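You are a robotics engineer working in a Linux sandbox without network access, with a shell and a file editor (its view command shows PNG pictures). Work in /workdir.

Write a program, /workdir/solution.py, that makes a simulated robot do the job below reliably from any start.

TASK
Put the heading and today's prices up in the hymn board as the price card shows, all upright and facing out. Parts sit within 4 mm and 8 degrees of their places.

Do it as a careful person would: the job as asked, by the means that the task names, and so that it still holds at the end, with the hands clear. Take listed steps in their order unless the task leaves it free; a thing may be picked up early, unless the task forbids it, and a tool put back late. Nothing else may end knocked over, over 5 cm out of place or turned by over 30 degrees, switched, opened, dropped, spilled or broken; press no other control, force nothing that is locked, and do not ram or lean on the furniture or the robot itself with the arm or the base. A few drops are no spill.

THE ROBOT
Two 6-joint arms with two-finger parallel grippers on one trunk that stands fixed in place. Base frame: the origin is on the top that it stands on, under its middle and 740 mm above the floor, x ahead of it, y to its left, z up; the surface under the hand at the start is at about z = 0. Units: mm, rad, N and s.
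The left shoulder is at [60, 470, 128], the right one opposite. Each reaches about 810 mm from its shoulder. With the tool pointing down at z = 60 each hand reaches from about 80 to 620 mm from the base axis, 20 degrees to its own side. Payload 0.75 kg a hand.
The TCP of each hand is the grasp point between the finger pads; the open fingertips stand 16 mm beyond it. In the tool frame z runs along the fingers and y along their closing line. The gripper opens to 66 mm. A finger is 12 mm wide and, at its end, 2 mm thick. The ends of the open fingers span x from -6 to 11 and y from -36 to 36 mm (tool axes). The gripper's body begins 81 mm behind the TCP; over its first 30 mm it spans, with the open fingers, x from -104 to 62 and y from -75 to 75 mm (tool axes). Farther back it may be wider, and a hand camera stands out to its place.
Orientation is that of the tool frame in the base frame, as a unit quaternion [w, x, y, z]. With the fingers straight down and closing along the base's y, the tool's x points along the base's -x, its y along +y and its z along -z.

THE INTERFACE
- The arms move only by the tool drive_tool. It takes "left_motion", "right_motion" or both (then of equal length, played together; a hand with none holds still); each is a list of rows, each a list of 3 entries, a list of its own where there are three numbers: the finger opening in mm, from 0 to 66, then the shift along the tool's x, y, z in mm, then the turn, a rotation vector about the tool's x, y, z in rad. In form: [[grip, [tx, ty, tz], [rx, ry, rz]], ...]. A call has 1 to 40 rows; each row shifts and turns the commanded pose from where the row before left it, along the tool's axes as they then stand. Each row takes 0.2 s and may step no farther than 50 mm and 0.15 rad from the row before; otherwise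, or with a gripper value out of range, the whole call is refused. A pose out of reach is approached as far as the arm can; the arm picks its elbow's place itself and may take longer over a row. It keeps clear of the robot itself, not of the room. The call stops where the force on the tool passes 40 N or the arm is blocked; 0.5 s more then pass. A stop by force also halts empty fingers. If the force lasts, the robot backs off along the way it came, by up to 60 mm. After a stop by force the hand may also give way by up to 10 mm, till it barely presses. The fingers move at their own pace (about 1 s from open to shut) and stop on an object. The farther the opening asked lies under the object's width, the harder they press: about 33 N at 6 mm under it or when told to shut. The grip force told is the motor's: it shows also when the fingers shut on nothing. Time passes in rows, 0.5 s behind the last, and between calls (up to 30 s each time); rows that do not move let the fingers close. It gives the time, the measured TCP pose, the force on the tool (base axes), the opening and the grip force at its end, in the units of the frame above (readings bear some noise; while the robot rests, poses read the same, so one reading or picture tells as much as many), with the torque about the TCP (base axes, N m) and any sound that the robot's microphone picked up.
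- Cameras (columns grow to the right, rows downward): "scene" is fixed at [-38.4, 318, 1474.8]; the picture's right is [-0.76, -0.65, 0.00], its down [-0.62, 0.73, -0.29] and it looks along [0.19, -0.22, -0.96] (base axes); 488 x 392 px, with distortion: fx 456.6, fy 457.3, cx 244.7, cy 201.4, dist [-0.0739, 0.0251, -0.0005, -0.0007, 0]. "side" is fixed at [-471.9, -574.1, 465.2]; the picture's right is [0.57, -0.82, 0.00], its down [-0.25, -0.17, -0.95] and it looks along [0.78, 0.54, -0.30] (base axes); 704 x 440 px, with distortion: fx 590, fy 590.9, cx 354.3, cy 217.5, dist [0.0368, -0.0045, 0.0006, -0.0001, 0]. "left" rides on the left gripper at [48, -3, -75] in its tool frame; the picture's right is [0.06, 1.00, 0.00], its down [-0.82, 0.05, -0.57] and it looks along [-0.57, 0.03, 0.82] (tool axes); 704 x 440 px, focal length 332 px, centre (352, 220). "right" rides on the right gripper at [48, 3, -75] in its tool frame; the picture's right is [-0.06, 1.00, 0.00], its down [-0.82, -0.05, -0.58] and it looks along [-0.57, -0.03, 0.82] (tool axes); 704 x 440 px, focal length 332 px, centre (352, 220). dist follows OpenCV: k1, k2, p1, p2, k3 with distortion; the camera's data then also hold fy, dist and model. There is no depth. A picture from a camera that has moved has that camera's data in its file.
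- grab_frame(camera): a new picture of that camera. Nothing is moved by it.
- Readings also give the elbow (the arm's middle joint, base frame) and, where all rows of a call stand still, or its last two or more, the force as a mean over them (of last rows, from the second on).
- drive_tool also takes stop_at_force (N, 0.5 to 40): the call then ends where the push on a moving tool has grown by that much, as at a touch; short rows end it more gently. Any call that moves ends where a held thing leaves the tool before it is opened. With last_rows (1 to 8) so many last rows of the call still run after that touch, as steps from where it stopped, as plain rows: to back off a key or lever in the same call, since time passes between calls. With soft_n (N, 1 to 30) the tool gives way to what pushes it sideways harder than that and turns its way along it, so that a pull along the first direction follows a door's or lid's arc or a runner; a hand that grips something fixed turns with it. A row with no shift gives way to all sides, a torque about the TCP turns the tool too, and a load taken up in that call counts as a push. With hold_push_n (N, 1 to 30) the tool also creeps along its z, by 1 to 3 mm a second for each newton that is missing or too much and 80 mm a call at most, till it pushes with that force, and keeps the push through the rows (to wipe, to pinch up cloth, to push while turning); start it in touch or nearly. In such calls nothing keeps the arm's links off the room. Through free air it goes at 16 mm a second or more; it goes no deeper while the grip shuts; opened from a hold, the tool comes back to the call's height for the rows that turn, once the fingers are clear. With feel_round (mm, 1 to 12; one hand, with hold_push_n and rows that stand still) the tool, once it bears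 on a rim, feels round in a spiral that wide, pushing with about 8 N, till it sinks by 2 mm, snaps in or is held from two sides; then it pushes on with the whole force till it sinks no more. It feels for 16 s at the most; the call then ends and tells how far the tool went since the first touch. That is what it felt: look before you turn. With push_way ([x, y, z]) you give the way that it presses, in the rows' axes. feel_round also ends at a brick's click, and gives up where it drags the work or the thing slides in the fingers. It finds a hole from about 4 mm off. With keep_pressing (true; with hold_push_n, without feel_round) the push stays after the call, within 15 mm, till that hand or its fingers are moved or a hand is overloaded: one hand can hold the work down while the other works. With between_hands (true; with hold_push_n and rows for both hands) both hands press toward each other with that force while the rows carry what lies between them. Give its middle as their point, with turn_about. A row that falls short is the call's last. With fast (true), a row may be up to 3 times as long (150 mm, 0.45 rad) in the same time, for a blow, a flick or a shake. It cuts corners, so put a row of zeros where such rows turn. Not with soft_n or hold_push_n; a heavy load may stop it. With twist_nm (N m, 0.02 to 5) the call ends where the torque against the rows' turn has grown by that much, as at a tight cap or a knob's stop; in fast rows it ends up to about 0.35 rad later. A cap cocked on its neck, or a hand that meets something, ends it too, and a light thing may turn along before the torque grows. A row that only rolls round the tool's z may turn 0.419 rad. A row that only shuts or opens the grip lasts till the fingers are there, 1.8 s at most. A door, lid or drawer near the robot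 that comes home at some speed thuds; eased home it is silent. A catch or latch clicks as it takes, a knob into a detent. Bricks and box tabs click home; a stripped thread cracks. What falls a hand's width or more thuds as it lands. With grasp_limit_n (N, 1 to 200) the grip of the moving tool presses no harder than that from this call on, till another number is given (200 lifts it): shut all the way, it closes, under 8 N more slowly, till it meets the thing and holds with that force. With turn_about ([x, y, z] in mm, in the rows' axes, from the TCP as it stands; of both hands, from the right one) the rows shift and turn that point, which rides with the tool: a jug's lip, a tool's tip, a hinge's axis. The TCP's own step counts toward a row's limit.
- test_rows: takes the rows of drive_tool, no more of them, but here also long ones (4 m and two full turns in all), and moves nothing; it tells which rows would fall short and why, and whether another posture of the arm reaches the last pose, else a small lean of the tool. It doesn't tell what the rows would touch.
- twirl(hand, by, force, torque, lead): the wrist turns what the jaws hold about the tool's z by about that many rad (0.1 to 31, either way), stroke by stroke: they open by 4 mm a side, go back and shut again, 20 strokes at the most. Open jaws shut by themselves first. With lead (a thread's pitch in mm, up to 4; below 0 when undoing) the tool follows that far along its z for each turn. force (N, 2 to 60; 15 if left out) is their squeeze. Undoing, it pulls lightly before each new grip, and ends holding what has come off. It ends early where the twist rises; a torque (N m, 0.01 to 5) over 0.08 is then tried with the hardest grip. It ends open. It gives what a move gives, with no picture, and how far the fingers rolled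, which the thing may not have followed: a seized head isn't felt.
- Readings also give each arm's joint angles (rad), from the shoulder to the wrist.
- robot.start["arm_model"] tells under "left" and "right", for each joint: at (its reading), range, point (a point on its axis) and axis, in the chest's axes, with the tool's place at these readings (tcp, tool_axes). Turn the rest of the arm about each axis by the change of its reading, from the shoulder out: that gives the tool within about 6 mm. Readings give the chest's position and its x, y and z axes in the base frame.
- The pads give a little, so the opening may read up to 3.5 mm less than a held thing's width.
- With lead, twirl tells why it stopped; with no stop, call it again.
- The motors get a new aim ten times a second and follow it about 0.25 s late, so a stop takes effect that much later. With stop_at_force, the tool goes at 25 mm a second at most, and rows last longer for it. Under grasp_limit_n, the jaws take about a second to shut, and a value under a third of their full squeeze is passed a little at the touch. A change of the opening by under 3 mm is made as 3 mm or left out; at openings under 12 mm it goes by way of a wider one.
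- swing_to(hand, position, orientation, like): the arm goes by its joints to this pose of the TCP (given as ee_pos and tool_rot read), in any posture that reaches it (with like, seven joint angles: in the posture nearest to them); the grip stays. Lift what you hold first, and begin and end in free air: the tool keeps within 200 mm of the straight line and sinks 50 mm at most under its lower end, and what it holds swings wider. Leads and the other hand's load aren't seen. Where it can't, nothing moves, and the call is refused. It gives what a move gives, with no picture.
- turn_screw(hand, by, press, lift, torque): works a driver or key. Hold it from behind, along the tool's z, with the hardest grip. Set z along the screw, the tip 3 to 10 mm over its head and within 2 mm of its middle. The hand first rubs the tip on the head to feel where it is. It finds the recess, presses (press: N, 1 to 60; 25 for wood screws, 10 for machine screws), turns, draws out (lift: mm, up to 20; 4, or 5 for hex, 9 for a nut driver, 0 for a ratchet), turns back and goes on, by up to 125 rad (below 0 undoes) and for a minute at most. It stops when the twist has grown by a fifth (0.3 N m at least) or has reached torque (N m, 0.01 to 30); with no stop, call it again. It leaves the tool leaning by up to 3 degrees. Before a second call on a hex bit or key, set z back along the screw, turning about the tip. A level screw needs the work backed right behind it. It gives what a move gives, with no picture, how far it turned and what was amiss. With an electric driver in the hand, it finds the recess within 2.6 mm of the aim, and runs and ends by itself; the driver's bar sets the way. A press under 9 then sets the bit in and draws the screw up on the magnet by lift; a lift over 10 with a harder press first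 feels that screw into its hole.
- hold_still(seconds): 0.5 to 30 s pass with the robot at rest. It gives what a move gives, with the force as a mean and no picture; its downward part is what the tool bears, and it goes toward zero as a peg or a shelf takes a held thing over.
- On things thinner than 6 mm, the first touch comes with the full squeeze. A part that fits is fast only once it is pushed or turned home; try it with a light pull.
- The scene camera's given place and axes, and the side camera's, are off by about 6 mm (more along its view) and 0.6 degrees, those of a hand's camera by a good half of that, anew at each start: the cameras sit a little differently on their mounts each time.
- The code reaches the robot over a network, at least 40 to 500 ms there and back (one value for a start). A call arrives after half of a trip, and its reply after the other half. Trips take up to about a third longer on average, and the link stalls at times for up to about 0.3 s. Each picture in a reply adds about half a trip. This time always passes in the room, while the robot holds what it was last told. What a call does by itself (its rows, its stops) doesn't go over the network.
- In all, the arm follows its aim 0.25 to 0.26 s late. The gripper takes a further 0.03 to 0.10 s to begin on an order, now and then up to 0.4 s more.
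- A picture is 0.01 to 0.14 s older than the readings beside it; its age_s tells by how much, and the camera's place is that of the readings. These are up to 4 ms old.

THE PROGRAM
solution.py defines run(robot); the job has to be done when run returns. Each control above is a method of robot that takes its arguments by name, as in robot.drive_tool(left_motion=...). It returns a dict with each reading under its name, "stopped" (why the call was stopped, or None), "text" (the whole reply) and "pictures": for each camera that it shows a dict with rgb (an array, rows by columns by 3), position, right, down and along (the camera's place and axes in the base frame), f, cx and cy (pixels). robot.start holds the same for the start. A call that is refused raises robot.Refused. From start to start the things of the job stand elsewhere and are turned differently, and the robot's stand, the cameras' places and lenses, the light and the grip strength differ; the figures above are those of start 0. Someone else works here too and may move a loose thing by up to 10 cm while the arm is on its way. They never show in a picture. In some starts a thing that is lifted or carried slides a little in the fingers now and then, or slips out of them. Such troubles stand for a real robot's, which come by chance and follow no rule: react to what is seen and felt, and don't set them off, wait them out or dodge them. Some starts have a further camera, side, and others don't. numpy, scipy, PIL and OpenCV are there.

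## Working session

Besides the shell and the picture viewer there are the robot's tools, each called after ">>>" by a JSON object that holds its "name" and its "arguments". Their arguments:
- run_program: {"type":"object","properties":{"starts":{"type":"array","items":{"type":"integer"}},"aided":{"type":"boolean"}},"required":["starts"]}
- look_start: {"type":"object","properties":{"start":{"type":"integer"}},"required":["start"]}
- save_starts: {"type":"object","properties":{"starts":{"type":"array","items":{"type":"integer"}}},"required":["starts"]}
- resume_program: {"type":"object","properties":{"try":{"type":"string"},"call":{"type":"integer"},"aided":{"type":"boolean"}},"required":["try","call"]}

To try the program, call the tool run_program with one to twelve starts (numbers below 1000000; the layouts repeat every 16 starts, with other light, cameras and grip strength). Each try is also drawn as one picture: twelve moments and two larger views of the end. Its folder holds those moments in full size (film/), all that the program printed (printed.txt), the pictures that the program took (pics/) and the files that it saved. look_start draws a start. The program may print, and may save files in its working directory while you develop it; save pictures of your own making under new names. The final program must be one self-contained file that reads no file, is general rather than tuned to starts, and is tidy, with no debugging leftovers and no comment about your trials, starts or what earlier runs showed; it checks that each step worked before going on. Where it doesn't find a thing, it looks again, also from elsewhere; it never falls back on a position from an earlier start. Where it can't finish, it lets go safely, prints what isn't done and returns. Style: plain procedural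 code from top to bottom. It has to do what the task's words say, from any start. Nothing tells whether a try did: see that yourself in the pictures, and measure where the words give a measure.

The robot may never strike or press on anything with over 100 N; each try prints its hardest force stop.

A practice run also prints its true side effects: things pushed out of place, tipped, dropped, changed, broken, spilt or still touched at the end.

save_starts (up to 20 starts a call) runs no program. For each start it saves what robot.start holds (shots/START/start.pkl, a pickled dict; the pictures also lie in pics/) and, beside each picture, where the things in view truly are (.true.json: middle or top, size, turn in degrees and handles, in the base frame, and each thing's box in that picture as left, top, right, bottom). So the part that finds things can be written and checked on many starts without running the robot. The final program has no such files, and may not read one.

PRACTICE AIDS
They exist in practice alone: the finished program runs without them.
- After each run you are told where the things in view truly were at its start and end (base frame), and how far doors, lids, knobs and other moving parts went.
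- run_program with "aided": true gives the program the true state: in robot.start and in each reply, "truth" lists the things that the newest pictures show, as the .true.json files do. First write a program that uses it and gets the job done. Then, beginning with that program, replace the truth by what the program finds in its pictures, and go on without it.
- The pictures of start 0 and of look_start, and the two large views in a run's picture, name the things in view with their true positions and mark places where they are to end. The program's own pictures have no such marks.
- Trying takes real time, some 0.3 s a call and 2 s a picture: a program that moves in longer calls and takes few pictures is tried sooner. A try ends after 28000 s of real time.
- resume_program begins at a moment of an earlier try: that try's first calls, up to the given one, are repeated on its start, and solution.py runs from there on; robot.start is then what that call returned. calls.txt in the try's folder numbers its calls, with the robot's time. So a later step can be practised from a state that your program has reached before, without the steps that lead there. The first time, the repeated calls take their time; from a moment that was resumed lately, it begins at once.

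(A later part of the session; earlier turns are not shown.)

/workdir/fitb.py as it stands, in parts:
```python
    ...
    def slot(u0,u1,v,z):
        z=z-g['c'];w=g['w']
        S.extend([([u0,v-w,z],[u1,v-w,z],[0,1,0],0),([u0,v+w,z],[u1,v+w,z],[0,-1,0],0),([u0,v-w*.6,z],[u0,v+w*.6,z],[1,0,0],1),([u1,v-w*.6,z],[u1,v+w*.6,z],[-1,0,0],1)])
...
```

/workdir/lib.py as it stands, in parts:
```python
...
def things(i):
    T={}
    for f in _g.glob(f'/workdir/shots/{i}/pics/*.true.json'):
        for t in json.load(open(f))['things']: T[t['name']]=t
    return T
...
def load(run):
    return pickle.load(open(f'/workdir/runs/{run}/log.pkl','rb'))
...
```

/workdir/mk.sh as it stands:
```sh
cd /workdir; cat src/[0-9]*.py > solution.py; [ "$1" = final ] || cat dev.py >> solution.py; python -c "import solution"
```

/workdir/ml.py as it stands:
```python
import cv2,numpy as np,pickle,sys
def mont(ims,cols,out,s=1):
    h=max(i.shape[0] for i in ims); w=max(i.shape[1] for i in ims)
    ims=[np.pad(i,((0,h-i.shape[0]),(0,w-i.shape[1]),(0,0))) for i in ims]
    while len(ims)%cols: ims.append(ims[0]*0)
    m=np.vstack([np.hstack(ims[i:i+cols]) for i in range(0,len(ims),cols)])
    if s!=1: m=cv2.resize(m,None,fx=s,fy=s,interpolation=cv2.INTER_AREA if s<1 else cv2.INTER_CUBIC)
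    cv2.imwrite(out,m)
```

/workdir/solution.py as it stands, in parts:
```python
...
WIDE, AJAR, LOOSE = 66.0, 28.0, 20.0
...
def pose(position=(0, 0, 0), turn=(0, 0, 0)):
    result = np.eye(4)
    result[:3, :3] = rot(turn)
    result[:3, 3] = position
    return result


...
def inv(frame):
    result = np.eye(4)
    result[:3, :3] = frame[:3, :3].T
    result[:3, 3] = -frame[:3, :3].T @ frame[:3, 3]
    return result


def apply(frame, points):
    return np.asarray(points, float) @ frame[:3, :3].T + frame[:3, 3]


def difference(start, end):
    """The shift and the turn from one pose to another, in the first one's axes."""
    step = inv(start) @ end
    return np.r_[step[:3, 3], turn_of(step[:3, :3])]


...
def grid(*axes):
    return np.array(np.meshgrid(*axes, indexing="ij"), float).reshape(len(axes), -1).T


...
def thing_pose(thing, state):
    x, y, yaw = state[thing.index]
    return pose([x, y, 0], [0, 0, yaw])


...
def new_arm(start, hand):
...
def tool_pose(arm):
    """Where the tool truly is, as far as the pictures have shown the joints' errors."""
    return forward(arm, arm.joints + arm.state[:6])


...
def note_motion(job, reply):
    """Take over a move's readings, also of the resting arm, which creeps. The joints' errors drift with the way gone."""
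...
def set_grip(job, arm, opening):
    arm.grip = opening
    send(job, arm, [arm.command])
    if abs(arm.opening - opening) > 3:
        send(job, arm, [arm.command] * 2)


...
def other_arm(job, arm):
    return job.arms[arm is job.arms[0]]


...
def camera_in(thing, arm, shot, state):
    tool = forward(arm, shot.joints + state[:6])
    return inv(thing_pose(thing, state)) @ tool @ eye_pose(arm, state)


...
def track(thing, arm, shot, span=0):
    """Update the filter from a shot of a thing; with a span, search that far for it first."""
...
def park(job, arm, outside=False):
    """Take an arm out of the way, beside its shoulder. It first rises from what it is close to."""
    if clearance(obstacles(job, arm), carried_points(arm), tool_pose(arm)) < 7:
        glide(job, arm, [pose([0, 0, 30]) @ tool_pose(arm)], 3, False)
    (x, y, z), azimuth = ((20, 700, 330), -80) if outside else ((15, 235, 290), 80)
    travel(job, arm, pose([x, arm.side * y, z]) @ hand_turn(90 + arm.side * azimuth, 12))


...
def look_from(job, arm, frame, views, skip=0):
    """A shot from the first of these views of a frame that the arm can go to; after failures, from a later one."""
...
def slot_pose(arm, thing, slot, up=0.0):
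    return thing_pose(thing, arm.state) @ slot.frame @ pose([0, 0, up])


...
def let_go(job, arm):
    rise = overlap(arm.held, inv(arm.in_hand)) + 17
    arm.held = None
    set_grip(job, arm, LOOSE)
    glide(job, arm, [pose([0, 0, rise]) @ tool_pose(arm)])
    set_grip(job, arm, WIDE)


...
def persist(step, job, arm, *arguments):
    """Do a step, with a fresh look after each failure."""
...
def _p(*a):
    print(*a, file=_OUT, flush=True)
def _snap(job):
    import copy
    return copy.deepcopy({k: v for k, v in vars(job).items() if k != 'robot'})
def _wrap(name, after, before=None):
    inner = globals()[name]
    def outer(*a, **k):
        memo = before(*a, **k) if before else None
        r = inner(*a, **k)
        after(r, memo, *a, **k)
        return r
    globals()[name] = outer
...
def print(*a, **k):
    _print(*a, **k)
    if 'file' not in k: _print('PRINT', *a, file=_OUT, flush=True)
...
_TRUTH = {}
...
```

```bash
cd /workdir; python rep2.py 027 10; grep -h "== PLATE [sh]" runs/027*/dev.txt | awk '{print $3,$(NF-5),$(NF-4),$(NF-3),$(NF-2)}' | sort | uniq -c; grep -h SETTLE runs/027*/dev.txt | awk '{n[$3]++; if($4>1.3)b++} END{for(k in n)printf "%s:%s ",k,n[k]; print "bad",b}'; grep -B14 -A3 "left the tool" runs/027_start121/dev.txt | cut -c1-180
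```

```text
## 027_start114 10 slides [] Cv 0.8 Cz -7..-5 F10
## 027_start115 10 slides ['-1,-6,1°', '-1,-6,1°'] Cv 0.5 Cz -8..-4 F11
## 027_start117 10 slides ['-0,-3,-0°', '-0,-5,-0°', '-0,-6,-0°', '-2,-4,-0°'] Cv 1.1 Cz -8..-4 F12
    p4 ins2 C[-5.5  0.5 -6.4] D[  0.7 -14.5 -14.4  10.5]
## 027_start118 10 slides [] Cv 1.4 Cz -10..-6 F10
## 027_start119 10 slides ['-0,-3,-0°', '1,-7,0°', '1,-13,-1°'] Cv 0.8 Cz -7..-5 F12
    p7 #91 True 0.79 n122 e[-0.3  1.3 -0.7]
## 027_start120 10 slides ['-2,-5,1°', '0,-10,1°'] Cv 0.8 Cz -9..-6 F12
## 027_start121 10 slides ['0,-3,0°', '-4,-27,-1°'] Cv 0.9 Cz -7..-6 F13
    p9 !! drive_tool 354 stopped in row 7 (left hand): the held thing left the tool; the commanded pose is 
    p9 PRINT it slipped out of the fingers
    p9 #110 False 0.41 n19 e[0. 0. 0.]
    p9 #112 False 0.42 n20 e[0. 0. 0.]
    p9 PRINT look_into hymn board None
    p9 #115 False 1.00 n14 e[0. 0. 0.]
    p9 #117 False 1.00 n13 e[0. 0. 0.]
    p9 PRINT look_into slat rack None
    p10 PRINT Not done: the top row's slat
## 027_start122 10 slides [] Cv 0.8 Cz -10..-5 F13
      1 heading tilt 15 depth 40
      2 heading tilt 25 depth 40
      1 heading tilt 30 depth 40
      1 heading tilt 35 depth 40
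      2 heading tilt 45 depth 40
      1 heading tilt 5 depth 40
      2 slat tilt 10 depth 18
      2 slat tilt 15 depth 24
      1 slat tilt 25 depth 18
     19 slat tilt 5 depth 18
1:64 2:55 4:17 5:9 7:9 8:4 10:2 bad 3
  track#103 right hymn board 0 True share 0.98 n 526 sur 1.3 at [  46.3 -138.9  264.2] jump [-0.1 -0.  -0.1] [ 0.  -0.1  0.1]
  plate#104 True share 1.00 n 245 [0.7 0.5] -0.1 coffee slat true-est [-0.2 -0.  -0.5] tilt 0/0.1
== PLATE slat [ 0. 50.] -> [-72.  25. 116.] tilt 5 depth 18 call 339
    drive left 25 miss mm [2. 1. 0.] mrad [ -8.1   3.2  -3.7   5.1  -2.2 -13.2] way [-1  1 -1  1 -1 -1] F [-4.8 -0.2 -1.3] op 65.5 call 340
    swing left moved [0.2 0.  0.1] mrad [ -8.3   3.7  -4.5   5.1  -1.8 -13.4] way [-1  1 -1  1 -1 -1]
  track#105 left slat rack 0 True share 0.91 n 308 sur 2.0 at [ -2.   52.9 118.8] jump [-0.4  0.9 -1.4] [ 0.1 -0.1 -0.2]
    drive left 3 miss mm [ 0.6  1.6 -0.5] mrad [-2.9 -0.   1.8 -4.6 -3.1  6.5] way [ 1  1  1 -1 -1  1] F [0.8 0.2 3. ] op 27.7 call 344
    drive left 5 miss mm [ 0.4 -0.7 -0.8] mrad [-1.   3.6 -1.3  5.1 -1.7 -1.3] way [ 1  1  1  1 -1 -1] F [1.2 0.4 2.2] op 27.7 call 345
   SETTLE None 1 0.85
  track#106 left slat rack 0 True share 0.97 n 130 sur 0.9 at [ 0.3 50.3 51.1] jump [-0.2 -0.3 -0.1] [-0.1 -0.   0.1]
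    drive left 9 miss mm [ 0.2 -0.9 -0.3] mrad [ 2.9  2.9 -2.2 -0.7  0.7 -3.3] way [ 1 -1 -1 -1  1  1] F [ 0.4  0.2 -4.1] op 5.1 call 349
    drive right 17 miss mm [-1.2 -0.8  0.7] mrad [-0.1 -9.6 12.   9.3 -4.3  1.7] way [-1  1 -1 -1  1  1] F [  0.7 -11.5  -6.8] op 65.9 call 351
    swing right moved [0.1 0.  0.1] mrad [-0.3 -9.1 10.8  9.3 -3.8  1. ] way [-1  1 -1 -1  1  1]
  track#107 right hymn board 0 True share 0.99 n 703 sur 1.1 at [   0.2 -122.4  314.4] jump [ 0.5 -0.1 -0.2] [-0.  -0.1 -0.2]
    !! drive_tool 354 stopped in row 7 (left hand): the held thing left the tool; the commanded pose is now the measured one ['stopped in row 7 (left hand): the held thing left the
    swing left moved [0. 0. 0.] mrad [0. 0. 0. 0. 0. 0.] way [0 0 0 0 0 0]
PRINT it slipped out of the fingers
    drive right 31 miss mm [ 0.9 -2.4  2.8] mrad [ -5.1  -5.2  -6.2   4.2  12.5 -17.7] way [ 1 -1  1  1 -1 -1] F [1.3 3.7 4.1] op 65.9 call 357
```

View /workdir/runs/027_start121/film.png

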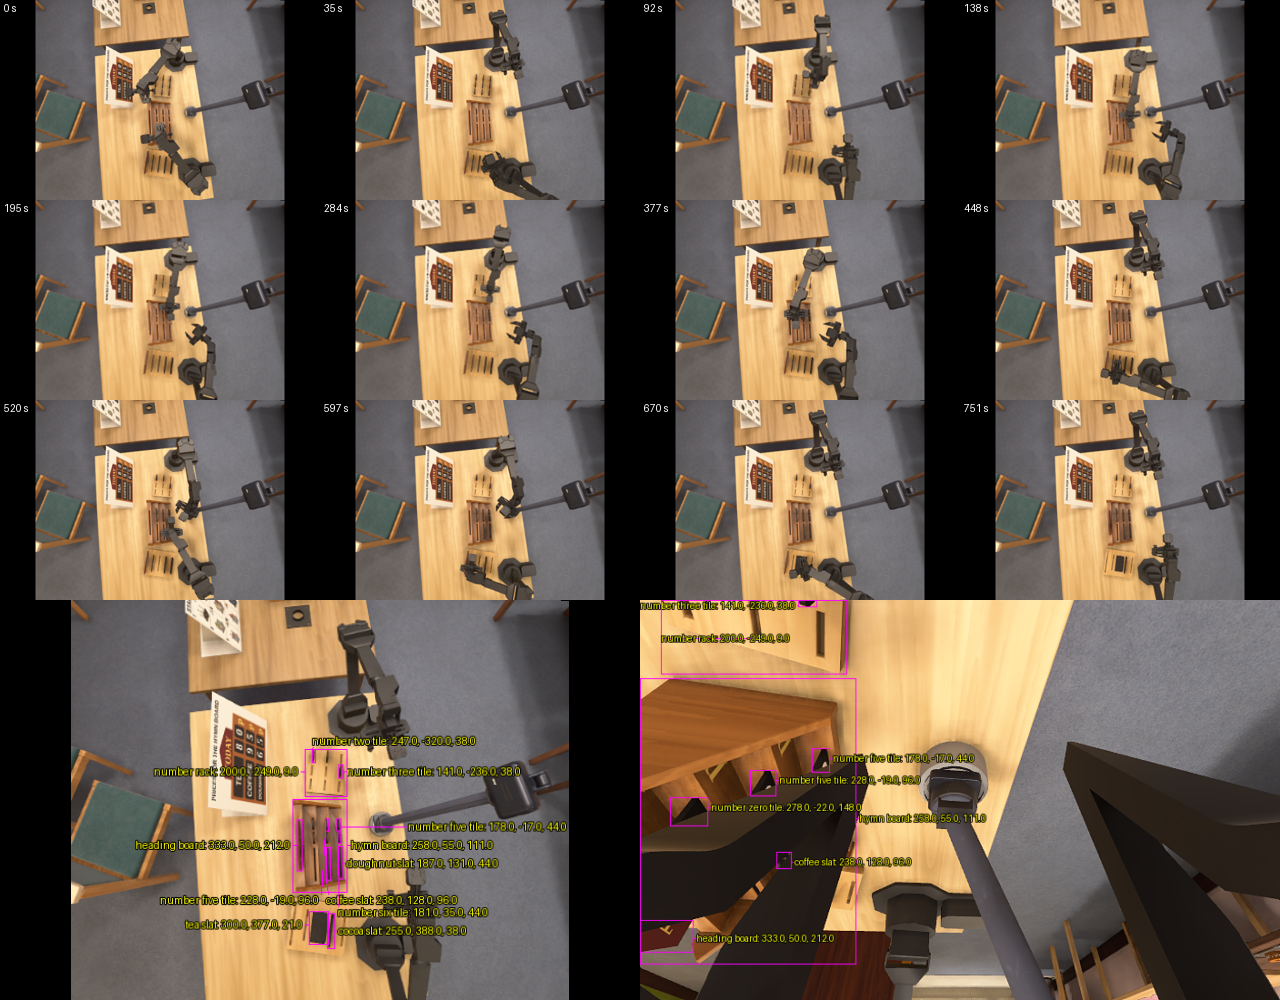

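```bash
cd /workdir && cp -r src src_v5 && cat > dev_drop.py <<'E'

# ---- dev only: induced drops
_RNG = np.random.default_rng()
_DROP = dict(plan=set(), n=0, at=None, slots=[])
def _dplan(r, m, job, arm, rack, source, slot):
    if not any(slot is s for s in _DROP['slots']):
        _DROP['slots'].append(slot)
        _DROP['at'] = _RNG.uniform(*DROP_WAY) if len(_DROP['slots']) in _DROP['plan'] else None
        _DROP['way'] = 0
_wrap('choose_grasp', _dplan)
_send0 = send
def send(job, arm, commands):
    if not arm.held or _DROP['at'] is None:
        return _send0(job, arm, commands)
    ways = _DROP['way'] + np.cumsum([np.linalg.norm(a[:3, 3] - b[:3, 3]) for a, b in zip([arm.command] + commands, commands)])
    if ways[-1] < _DROP['at']:
        _DROP['way'] = ways[-1]
        return _send0(job, arm, commands)
    k = int(np.argmax(ways >= _DROP['at'])); _p('PRINT DROP', arm.held, 'way %.0f' % _DROP['at']); _DROP['at'] = None
    rows = []
    for i, command in enumerate((commands + commands[-1:] * 4)[:k + 4]):
        step = difference(arm.command, command); arm.command = command
        rows.append([13.0 if i >= k else 0.0, step[:3].tolist(), step[3:].tolist()])
    note_motion(job, job.robot.drive_tool(**{arm.hand + '_motion': rows[-40:]}))
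    _send0(job, arm, [arm.command] * 2)
E
cat > dev_collect.py <<'E'
DROP_WAY = (45, 130)
_k, _j = _RNG.integers(1, 4), _RNG.integers(7, 9)
_DROP['plan'] = {_k, _k + 3, _j, _j + 2}
_DATA = []
def put_up(job, arm, rack, source, slot):
    slot.writing = source.writing
    try:
        persist(pick, job, arm, rack, source, slot)
        persist(place, job, arm, slot)
        let_go(job, arm)
        return True
    except Astray:
        pass
    set_grip(job, arm, WIDE)
    park(job, other_arm(job, arm))
    middle = (slot_pose(arm, rack, source)[:2, 3] * 2 + tool_pose(arm)[:2, 3]) / 3
    away = middle - arm.points[0, :2]
    frame = pose([*middle, 25], [0, 0, np.arctan2(-away[0], away[1])])
    views = []; T = {}
    for azimuth in (0, -70, 70, 140, -140):
        with suppress(NoWay):
            shot = look_from(job, arm, frame, grid(azimuth + np.array([0, 20, -20]), [60, 68, 52], [300, 260]))
            ok = track(rack, arm, shot)
            views.append(dict(png=cv2.imencode('.png', shot.picture['rgb'])[1], picture={k: v for k, v in shot.picture.items() if k != 'rgb'}, camera=camera_in(rack, arm, shot, arm.state), joints=shot.joints, ok=ok, azimuth=azimuth))
            T.update({t['name'] + ('' if 'five' not in t['name'] else str(np.round(np.array(t['centre']) / 20))): t for t in _TRUTH['now']})
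    _DATA.append(dict(job=_snap(job), arm=int(arm.side < 0), rack=1 if rack is job.slats else 2, views=views, truth=list(T.values()), slot=[s is slot for s in job.board.slots].index(True), centre=apply(inv(thing_pose(rack, arm.state)), frame[:3, 3])))
    _pickle.dump(_DATA, open('drops.pkl', 'wb'))
    return False
E
sh mk.sh; cat dev_drop.py dev_collect.py >> solution.py; python -c "import solution"; python - <<'E'
from lib import *
import pickle
st=pickle.load(open('shots/0/start.pkl','rb'))
a=new_arm(st,'left'); print(a.limits, a.zero, a.points, a.lens)
print([t for t in things(0).values() if 'slat' in t['name']][:2])
E
```

```text
[[-3.05  3.05]
 [-1.82  1.22]
 [ 0.03  3.11]
 [-3.05  3.05]
 [-1.83  2.2 ]
 [-3.05  3.05]] [0.92 0.42 0.85 0.   1.9  0.91] [[ 60.  470.   79.8]
 [ 60.  470.  127.8]
 [166.9 329.5 377.6]
 [282.6 177.5 436.9]
 [340.4 101.5 466.5]
 [338.9 103.4 361.8]] [[  0.06  -0.82  -0.57  48.63]
 [  1.     0.05   0.03  -2.83]
 [ -0.    -0.57   0.82 -74.89]
 [  0.     0.     0.     1.  ]]
[{'name': 'tea slat', 'centre': [377.0, 358.0, 38.0], 'size': [120.0, 6.0, 64.0], 'yaw': -116.0, 'tilt': 0, 'foot_top_z': [6.0, 70.0], 'box': [588, 156, 645, 203]}, {'name': 'coffee slat', 'centre': [243.0, 424.0, 38.0], 'size': [120.0, 6.0, 64.0], 'yaw': -116.0, 'tilt': 0, 'foot_top_z': [6.0, 70.0]}]
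```

>>> {"name": "run_program", "arguments": {"starts": [123,124,125,127,128,129], "aided": true}}

```text
start 123: the program ran to its end; ended at 756 s after 435 calls; force stops 0; side effects: none; picture: runs/028_start123/film.png
truly, at the start (base frame, mm): hymn board middle [330.0, 52.0, 111.0], turned -81.0 degrees; heading board middle [411.0, 352.0, 50.0], turned -103.0 degrees; tea slat middle [362.0, 363.0, 38.0], turned -103.0 degrees; number eight tile middle [241.0, -188.0, 38.0], turned -80.0 degrees; number zero tile middle [192.0, -257.0, 38.0], turned -80.0 degrees; coffee slat middle [216.0, 397.0, 38.0], turned -103.0 degrees; number nine tile middle [143.0, -326.0, 38.0], turned -80.0 degrees; number five tile middle [251.0, -247.0, 38.0], turned -80.0 degrees; doughnut slat middle [313.0, 374.0, 38.0], turned -103.0 degrees; number six tile middle [182.0, -198.0, 38.0], turned -80.0 degrees; number five tile middle [123.0, -208.0, 38.0], turned -80.0 degrees; number two tile middle [261.0, -306.0, 38.0], turned -80.0 degrees; number rack middle [192.0, -257.0, 9.0], turned -80.0 degrees; number seven tile middle [202.0, -316.0, 38.0], turned -80.0 degrees; number three tile middle [133.0, -267.0, 38.0], turned -80.0 degrees; cocoa slat middle [264.0, 386.0, 38.0], turned -103.0 degrees
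truly, at the end (base frame, mm): hymn board middle [330.0, 52.0, 111.0], turned -81.0 degrees; heading board middle [471.0, 329.0, 10.0], turned -112.0 degrees; tea slat middle [343.0, 127.0, 148.0], turned -81.0 degrees; number eight tile middle [280.0, -175.0, 14.0], turned -90.0 degrees; number zero tile middle [366.0, -21.0, 148.0], turned -82.0 degrees; coffee slat middle [214.0, 398.0, 38.0], turned -103.0 degrees; number nine tile middle [308.0, 23.0, 96.0], turned -81.0 degrees; number five tile middle [297.0, -239.0, 12.0], turned -81.0 degrees; doughnut slat middle [245.0, 111.0, 44.0], turned -81.0 degrees; number six tile middle [259.0, 15.0, 44.0], turned -82.0 degrees; number five tile middle [316.0, -28.0, 96.0], turned -82.0 degrees; number three tile middle [132.0, -268.0, 38.0], turned -81.0 degrees; number seven tile middle [201.0, -317.0, 38.0], turned -81.0 degrees; number rack middle [191.0, -258.0, 9.0], turned -81.0 degrees; number two tile middle [260.0, -307.0, 38.0], turned -81.0 degrees; cocoa slat middle [263.0, 386.0, 38.0], turned -103.0 degrees
Not done: the bottom row's second digit, the middle row's slat, the top row's first digit, the heading

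start 124: the program ran to its end; ended at 859 s after 446 calls; force stops 0; side effects: none; picture: runs/028_start124/film.png
truly, at the start (base frame, mm): hymn board middle [282.0, -44.0, 111.0], turned -84.0 degrees; heading board middle [435.0, 251.0, 50.0], turned -110.0 degrees; tea slat middle [389.0, 268.0, 38.0], turned -110.0 degrees; number eight tile middle [358.0, -295.0, 38.0], turned -73.0 degrees; number zero tile middle [318.0, -370.0, 38.0], turned -73.0 degrees; coffee slat middle [248.0, 320.0, 38.0], turned -110.0 degrees; number nine tile middle [279.0, -445.0, 38.0], turned -73.0 degrees; number five tile middle [376.0, -352.0, 38.0], turned -73.0 degrees; doughnut slat middle [342.0, 286.0, 38.0], turned -110.0 degrees; number six tile middle [301.0, -312.0, 38.0], turned -73.0 degrees; number five tile middle [243.0, -330.0, 38.0], turned -73.0 degrees; number three tile middle [261.0, -387.0, 38.0], turned -73.0 degrees; number two tile middle [393.0, -410.0, 38.0], turned -73.0 degrees; number rack middle [318.0, -370.0, 9.0], turned -73.0 degrees; number seven tile middle [336.0, -427.0, 38.0], turned -73.0 degrees; cocoa slat middle [295.0, 303.0, 38.0], turned -110.0 degrees
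truly, at the end (base frame, mm): hymn board middle [308.0, -87.0, 111.0], turned -87.0 degrees; heading board middle [495.0, 211.0, 3.0], turned -110.0 degrees; tea slat middle [329.0, -14.0, 148.0], turned -87.0 degrees; number eight tile middle [334.0, -111.0, 148.0], turned -87.0 degrees; number zero tile middle [297.0, -387.0, 21.0], turned -75.0 degrees; coffee slat middle [186.0, 336.0, 3.0], turned -105.0 degrees; number nine tile middle [249.0, -464.0, 15.0], turned -73.0 degrees; number five tile middle [236.0, -168.0, 44.0], turned -87.0 degrees; doughnut slat middle [229.0, -18.0, 44.0], turned -87.0 degrees; number six tile middle [235.0, -116.0, 44.0], turned -87.0 degrees; number five tile middle [287.0, -165.0, 96.0], turned -87.0 degrees; number three tile middle [258.0, -388.0, 38.0], turned -73.0 degrees; cocoa slat middle [295.0, 303.0, 38.0], turned -110.0 degrees; number rack middle [319.0, -370.0, 9.0], turned -73.0 degrees; slat rack middle [342.0, 286.0, 9.0], turned -110.0 degrees
learn_arm: the board has been moved
Not done: the middle row's slat, the middle row's first digit, the top row's second digit, the heading

start 125: the program ran to its end; ended at 771 s after 446 calls; force stops 0; side effects: none; picture: runs/028_start125/film.png
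truly, at the start (base frame, mm): hymn board middle [282.0, 50.0, 111.0], turned -95.0 degrees; heading board middle [433.0, 333.0, 50.0], turned -98.0 degrees; tea slat middle [384.0, 340.0, 38.0], turned -98.0 degrees; number eight tile middle [383.0, -210.0, 38.0], turned -83.0 degrees; number zero tile middle [331.0, -278.0, 38.0], turned -83.0 degrees; coffee slat middle [235.0, 361.0, 38.0], turned -98.0 degrees; number nine tile middle [279.0, -345.0, 38.0], turned -83.0 degrees; number five tile middle [390.0, -270.0, 38.0], turned -83.0 degrees; doughnut slat middle [334.0, 347.0, 38.0], turned -98.0 degrees; number six tile middle [323.0, -218.0, 38.0], turned -83.0 degrees; number five tile middle [264.0, -226.0, 38.0], turned -83.0 degrees; number three tile middle [271.0, -285.0, 38.0], turned -83.0 degrees; number rack middle [331.0, -278.0, 9.0], turned -83.0 degrees; cocoa slat middle [285.0, 354.0, 38.0], turned -98.0 degrees; number seven tile middle [339.0, -337.0, 38.0], turned -83.0 degrees; number two tile middle [398.0, -329.0, 38.0], turned -83.0 degrees
truly, at the end (base frame, mm): hymn board middle [282.0, 50.0, 111.0], turned -95.0 degrees; heading board middle [391.0, 340.0, 21.0], turned -98.0 degrees; tea slat middle [313.0, 120.0, 148.0], turned -95.0 degrees; number eight tile middle [412.0, -282.0, 20.0], turned 81.0 degrees; number zero tile middle [300.0, -29.0, 148.0], turned -95.0 degrees; coffee slat middle [230.0, 325.0, 46.0], turned -98.0 degrees; number nine tile middle [254.0, 27.0, 96.0], turned -95.0 degrees; number five tile middle [441.0, -254.0, 3.0], turned -80.0 degrees; doughnut slat middle [214.0, 128.0, 44.0], turned -95.0 degrees; number six tile middle [204.0, 32.0, 44.0], turned -95.0 degrees; number five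 tile middle [251.0, -23.0, 96.0], turned -95.0 degrees; number three tile middle [269.0, -287.0, 38.0], turned -82.0 degrees; cocoa slat middle [285.0, 354.0, 38.0], turned -98.0 degrees; number seven tile middle [337.0, -338.0, 38.0], turned -82.0 degrees; number rack middle [328.0, -278.0, 9.0], turned -82.0 degrees; slat rack middle [334.0, 347.0, 9.0], turned -98.0 degrees
Not done: the bottom row's second digit, the middle row's slat, the top row's first digit, the heading

start 127: the program ran to its end; ended at 772 s after 471 calls; force stops 0; side effects: none; picture: runs/028_start127/film.png
truly, at the start (base frame, mm): hymn board middle [297.0, 59.0, 111.0], turned -85.0 degrees; heading board middle [451.0, 396.0, 50.0], turned -81.0 degrees; tea slat middle [401.0, 388.0, 38.0], turned -81.0 degrees; number eight tile middle [387.0, -207.0, 38.0], turned -82.0 degrees; number zero tile middle [336.0, -275.0, 38.0], turned -82.0 degrees; coffee slat middle [253.0, 364.0, 38.0], turned -81.0 degrees; number nine tile middle [284.0, -342.0, 38.0], turned -82.0 degrees; number five tile middle [395.0, -267.0, 38.0], turned -82.0 degrees; doughnut slat middle [352.0, 380.0, 38.0], turned -81.0 degrees; number six tile middle [328.0, -215.0, 38.0], turned -82.0 degrees; number five tile middle [268.0, -224.0, 38.0], turned -82.0 degrees; number three tile middle [276.0, -283.0, 38.0], turned -82.0 degrees; number rack middle [336.0, -275.0, 9.0], turned -82.0 degrees; number seven tile middle [344.0, -334.0, 38.0], turned -82.0 degrees; number two tile middle [403.0, -326.0, 38.0], turned -82.0 degrees; price card middle [602.0, -243.0, 133.0], turned -94.0 degrees
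truly, at the end (base frame, mm): hymn board middle [297.0, 59.0, 111.0], turned -85.0 degrees; heading board middle [372.0, 67.0, 212.0], turned -85.0 degrees; tea slat middle [316.0, 133.0, 148.0], turned -85.0 degrees; number eight tile middle [387.0, -211.0, 43.0], turned -83.0 degrees; number zero tile middle [329.0, -15.0, 148.0], turned -85.0 degrees; coffee slat middle [217.0, 354.0, 13.0], turned -82.0 degrees; number nine tile middle [274.0, 31.0, 96.0], turned -85.0 degrees; number five tile middle [394.0, -271.0, 43.0], turned -83.0 degrees; doughnut slat middle [216.0, 123.0, 44.0], turned -85.0 degrees; number six tile middle [225.0, 27.0, 44.0], turned -85.0 degrees; number five tile middle [280.0, -20.0, 96.0], turned -85.0 degrees; number three tile middle [275.0, -283.0, 38.0], turned -83.0 degrees; cocoa slat middle [308.0, 365.0, 38.0], turned -83.0 degrees; number seven tile middle [343.0, -335.0, 38.0], turned -82.0 degrees; number rack middle [335.0, -276.0, 9.0], turned -83.0 degrees
Not done: the bottom row's second digit, the middle row's slat, the top row's first digit

start 128: the program ran to its end; ended at 832 s after 470 calls; force stops 0; side effects: none; picture: runs/028_start128/film.png
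truly, at the start (base frame, mm): hymn board middle [247.0, 48.0, 111.0], turned -90.0 degrees; heading board middle [422.0, 336.0, 50.0], turned -116.0 degrees; tea slat middle [377.0, 358.0, 38.0], turned -116.0 degrees; number eight tile middle [297.0, -199.0, 38.0], turned -75.0 degrees; number zero tile middle [254.0, -272.0, 38.0], turned -75.0 degrees; coffee slat middle [242.0, 424.0, 38.0], turned -116.0 degrees; number nine tile middle [211.0, -345.0, 38.0], turned -75.0 degrees; number five tile middle [312.0, -257.0, 38.0], turned -75.0 degrees; doughnut slat middle [332.0, 380.0, 38.0], turned -116.0 degrees; number six tile middle [239.0, -214.0, 38.0], turned -75.0 degrees; number five tile middle [181.0, -229.0, 38.0], turned -75.0 degrees; number two tile middle [327.0, -315.0, 38.0], turned -75.0 degrees; number rack middle [254.0, -272.0, 9.0], turned -75.0 degrees; number three tile middle [196.0, -287.0, 38.0], turned -75.0 degrees; number seven tile middle [269.0, -330.0, 38.0], turned -75.0 degrees; price card middle [546.0, -309.0, 133.0], turned -108.0 degrees
truly, at the end (base frame, mm): hymn board middle [247.0, 48.0, 111.0], turned -90.0 degrees; heading board middle [425.0, 334.0, 50.0], turned -116.0 degrees; tea slat middle [397.0, 348.0, 34.0], turned -116.0 degrees; number eight tile middle [271.0, 23.0, 148.0], turned -90.0 degrees; number zero tile middle [249.0, -232.0, 50.0], turned -80.0 degrees; coffee slat middle [221.0, 119.0, 96.0], turned -90.0 degrees; number nine tile middle [230.0, -288.0, 21.0], turned 12.0 degrees; number five tile middle [171.0, -30.0, 44.0], turned -90.0 degrees; doughnut slat middle [331.0, 379.0, 38.0], turned -116.0 degrees; number six tile middle [171.0, 22.0, 44.0], turned -90.0 degrees; number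 five tile middle [222.0, -29.0, 96.0], turned -90.0 degrees; number three tile middle [194.0, -289.0, 38.0], turned -75.0 degrees; number rack middle [252.0, -273.0, 9.0], turned -75.0 degrees; number seven tile middle [267.0, -331.0, 38.0], turned -75.0 degrees; number two tile middle [325.0, -316.0, 38.0], turned -75.0 degrees; cocoa slat middle [287.0, 402.0, 38.0], turned -116.0 degrees
pick: the slat rack isn't where it was
pick: the slat rack isn't where it was
pick: the slat rack isn't where it was
pick: the slat rack isn't where it was
pick failed again and again
Not done: the bottom row's slat, the middle row's first digit, the top row's slat, the top row's second digit, the heading

start 129: the program ran to its end; ended at 797 s after 414 calls; force stops 0; side effects: none; picture: runs/028_start129/film.png
truly, at the start (base frame, mm): hymn board middle [253.0, -49.0, 111.0], turned -94.0 degrees; heading board middle [378.0, 243.0, 50.0], turned -89.0 degrees; tea slat middle [328.0, 242.0, 38.0], turned -89.0 degrees; number eight tile middle [363.0, -295.0, 38.0], turned -91.0 degrees; number zero tile middle [302.0, -354.0, 38.0], turned -91.0 degrees; coffee slat middle [178.0, 239.0, 38.0], turned -89.0 degrees; number nine tile middle [241.0, -413.0, 38.0], turned -91.0 degrees; number five tile middle [362.0, -355.0, 38.0], turned -91.0 degrees; doughnut slat middle [278.0, 241.0, 38.0], turned -89.0 degrees; number six tile middle [303.0, -294.0, 38.0], turned -91.0 degrees; number five tile middle [243.0, -293.0, 38.0], turned -91.0 degrees; number three tile middle [242.0, -353.0, 38.0], turned -91.0 degrees; number seven tile middle [301.0, -414.0, 38.0], turned -91.0 degrees; number two tile middle [361.0, -415.0, 38.0], turned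 -91.0 degrees; number rack middle [302.0, -354.0, 9.0], turned -91.0 degrees; cocoa slat middle [228.0, 240.0, 38.0], turned -89.0 degrees
truly, at the end (base frame, mm): hymn board middle [253.0, -49.0, 111.0], turned -94.0 degrees; heading board middle [452.0, 219.0, 3.0], turned -88.0 degrees; tea slat middle [282.0, 22.0, 148.0], turned -94.0 degrees; number eight tile middle [421.0, -344.0, 3.0], turned -7.0 degrees; number zero tile middle [272.0, -128.0, 148.0], turned -93.0 degrees; coffee slat middle [178.0, 239.0, 38.0], turned -89.0 degrees; number nine tile middle [226.0, -72.0, 96.0], turned -94.0 degrees; number five tile middle [345.0, -357.0, 50.0], turned -90.0 degrees; doughnut slat middle [182.0, 28.0, 44.0], turned -94.0 degrees; number six tile middle [176.0, -68.0, 44.0], turned -93.0 degrees; number five tile middle [223.0, -124.0, 96.0], turned -94.0 degrees; cocoa slat middle [228.0, 240.0, 38.0], turned -89.0 degrees; number three tile middle [242.0, -354.0, 38.0], turned -90.0 degrees; slat rack middle [278.0, 241.0, 9.0], turned -89.0 degrees; number rack middle [302.0, -355.0, 9.0], turned -90.0 degrees; number seven tile middle [301.0, -415.0, 38.0], turned -90.0 degrees
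Not done: the bottom row's second digit, the middle row's slat, the top row's first digit, the heading
```

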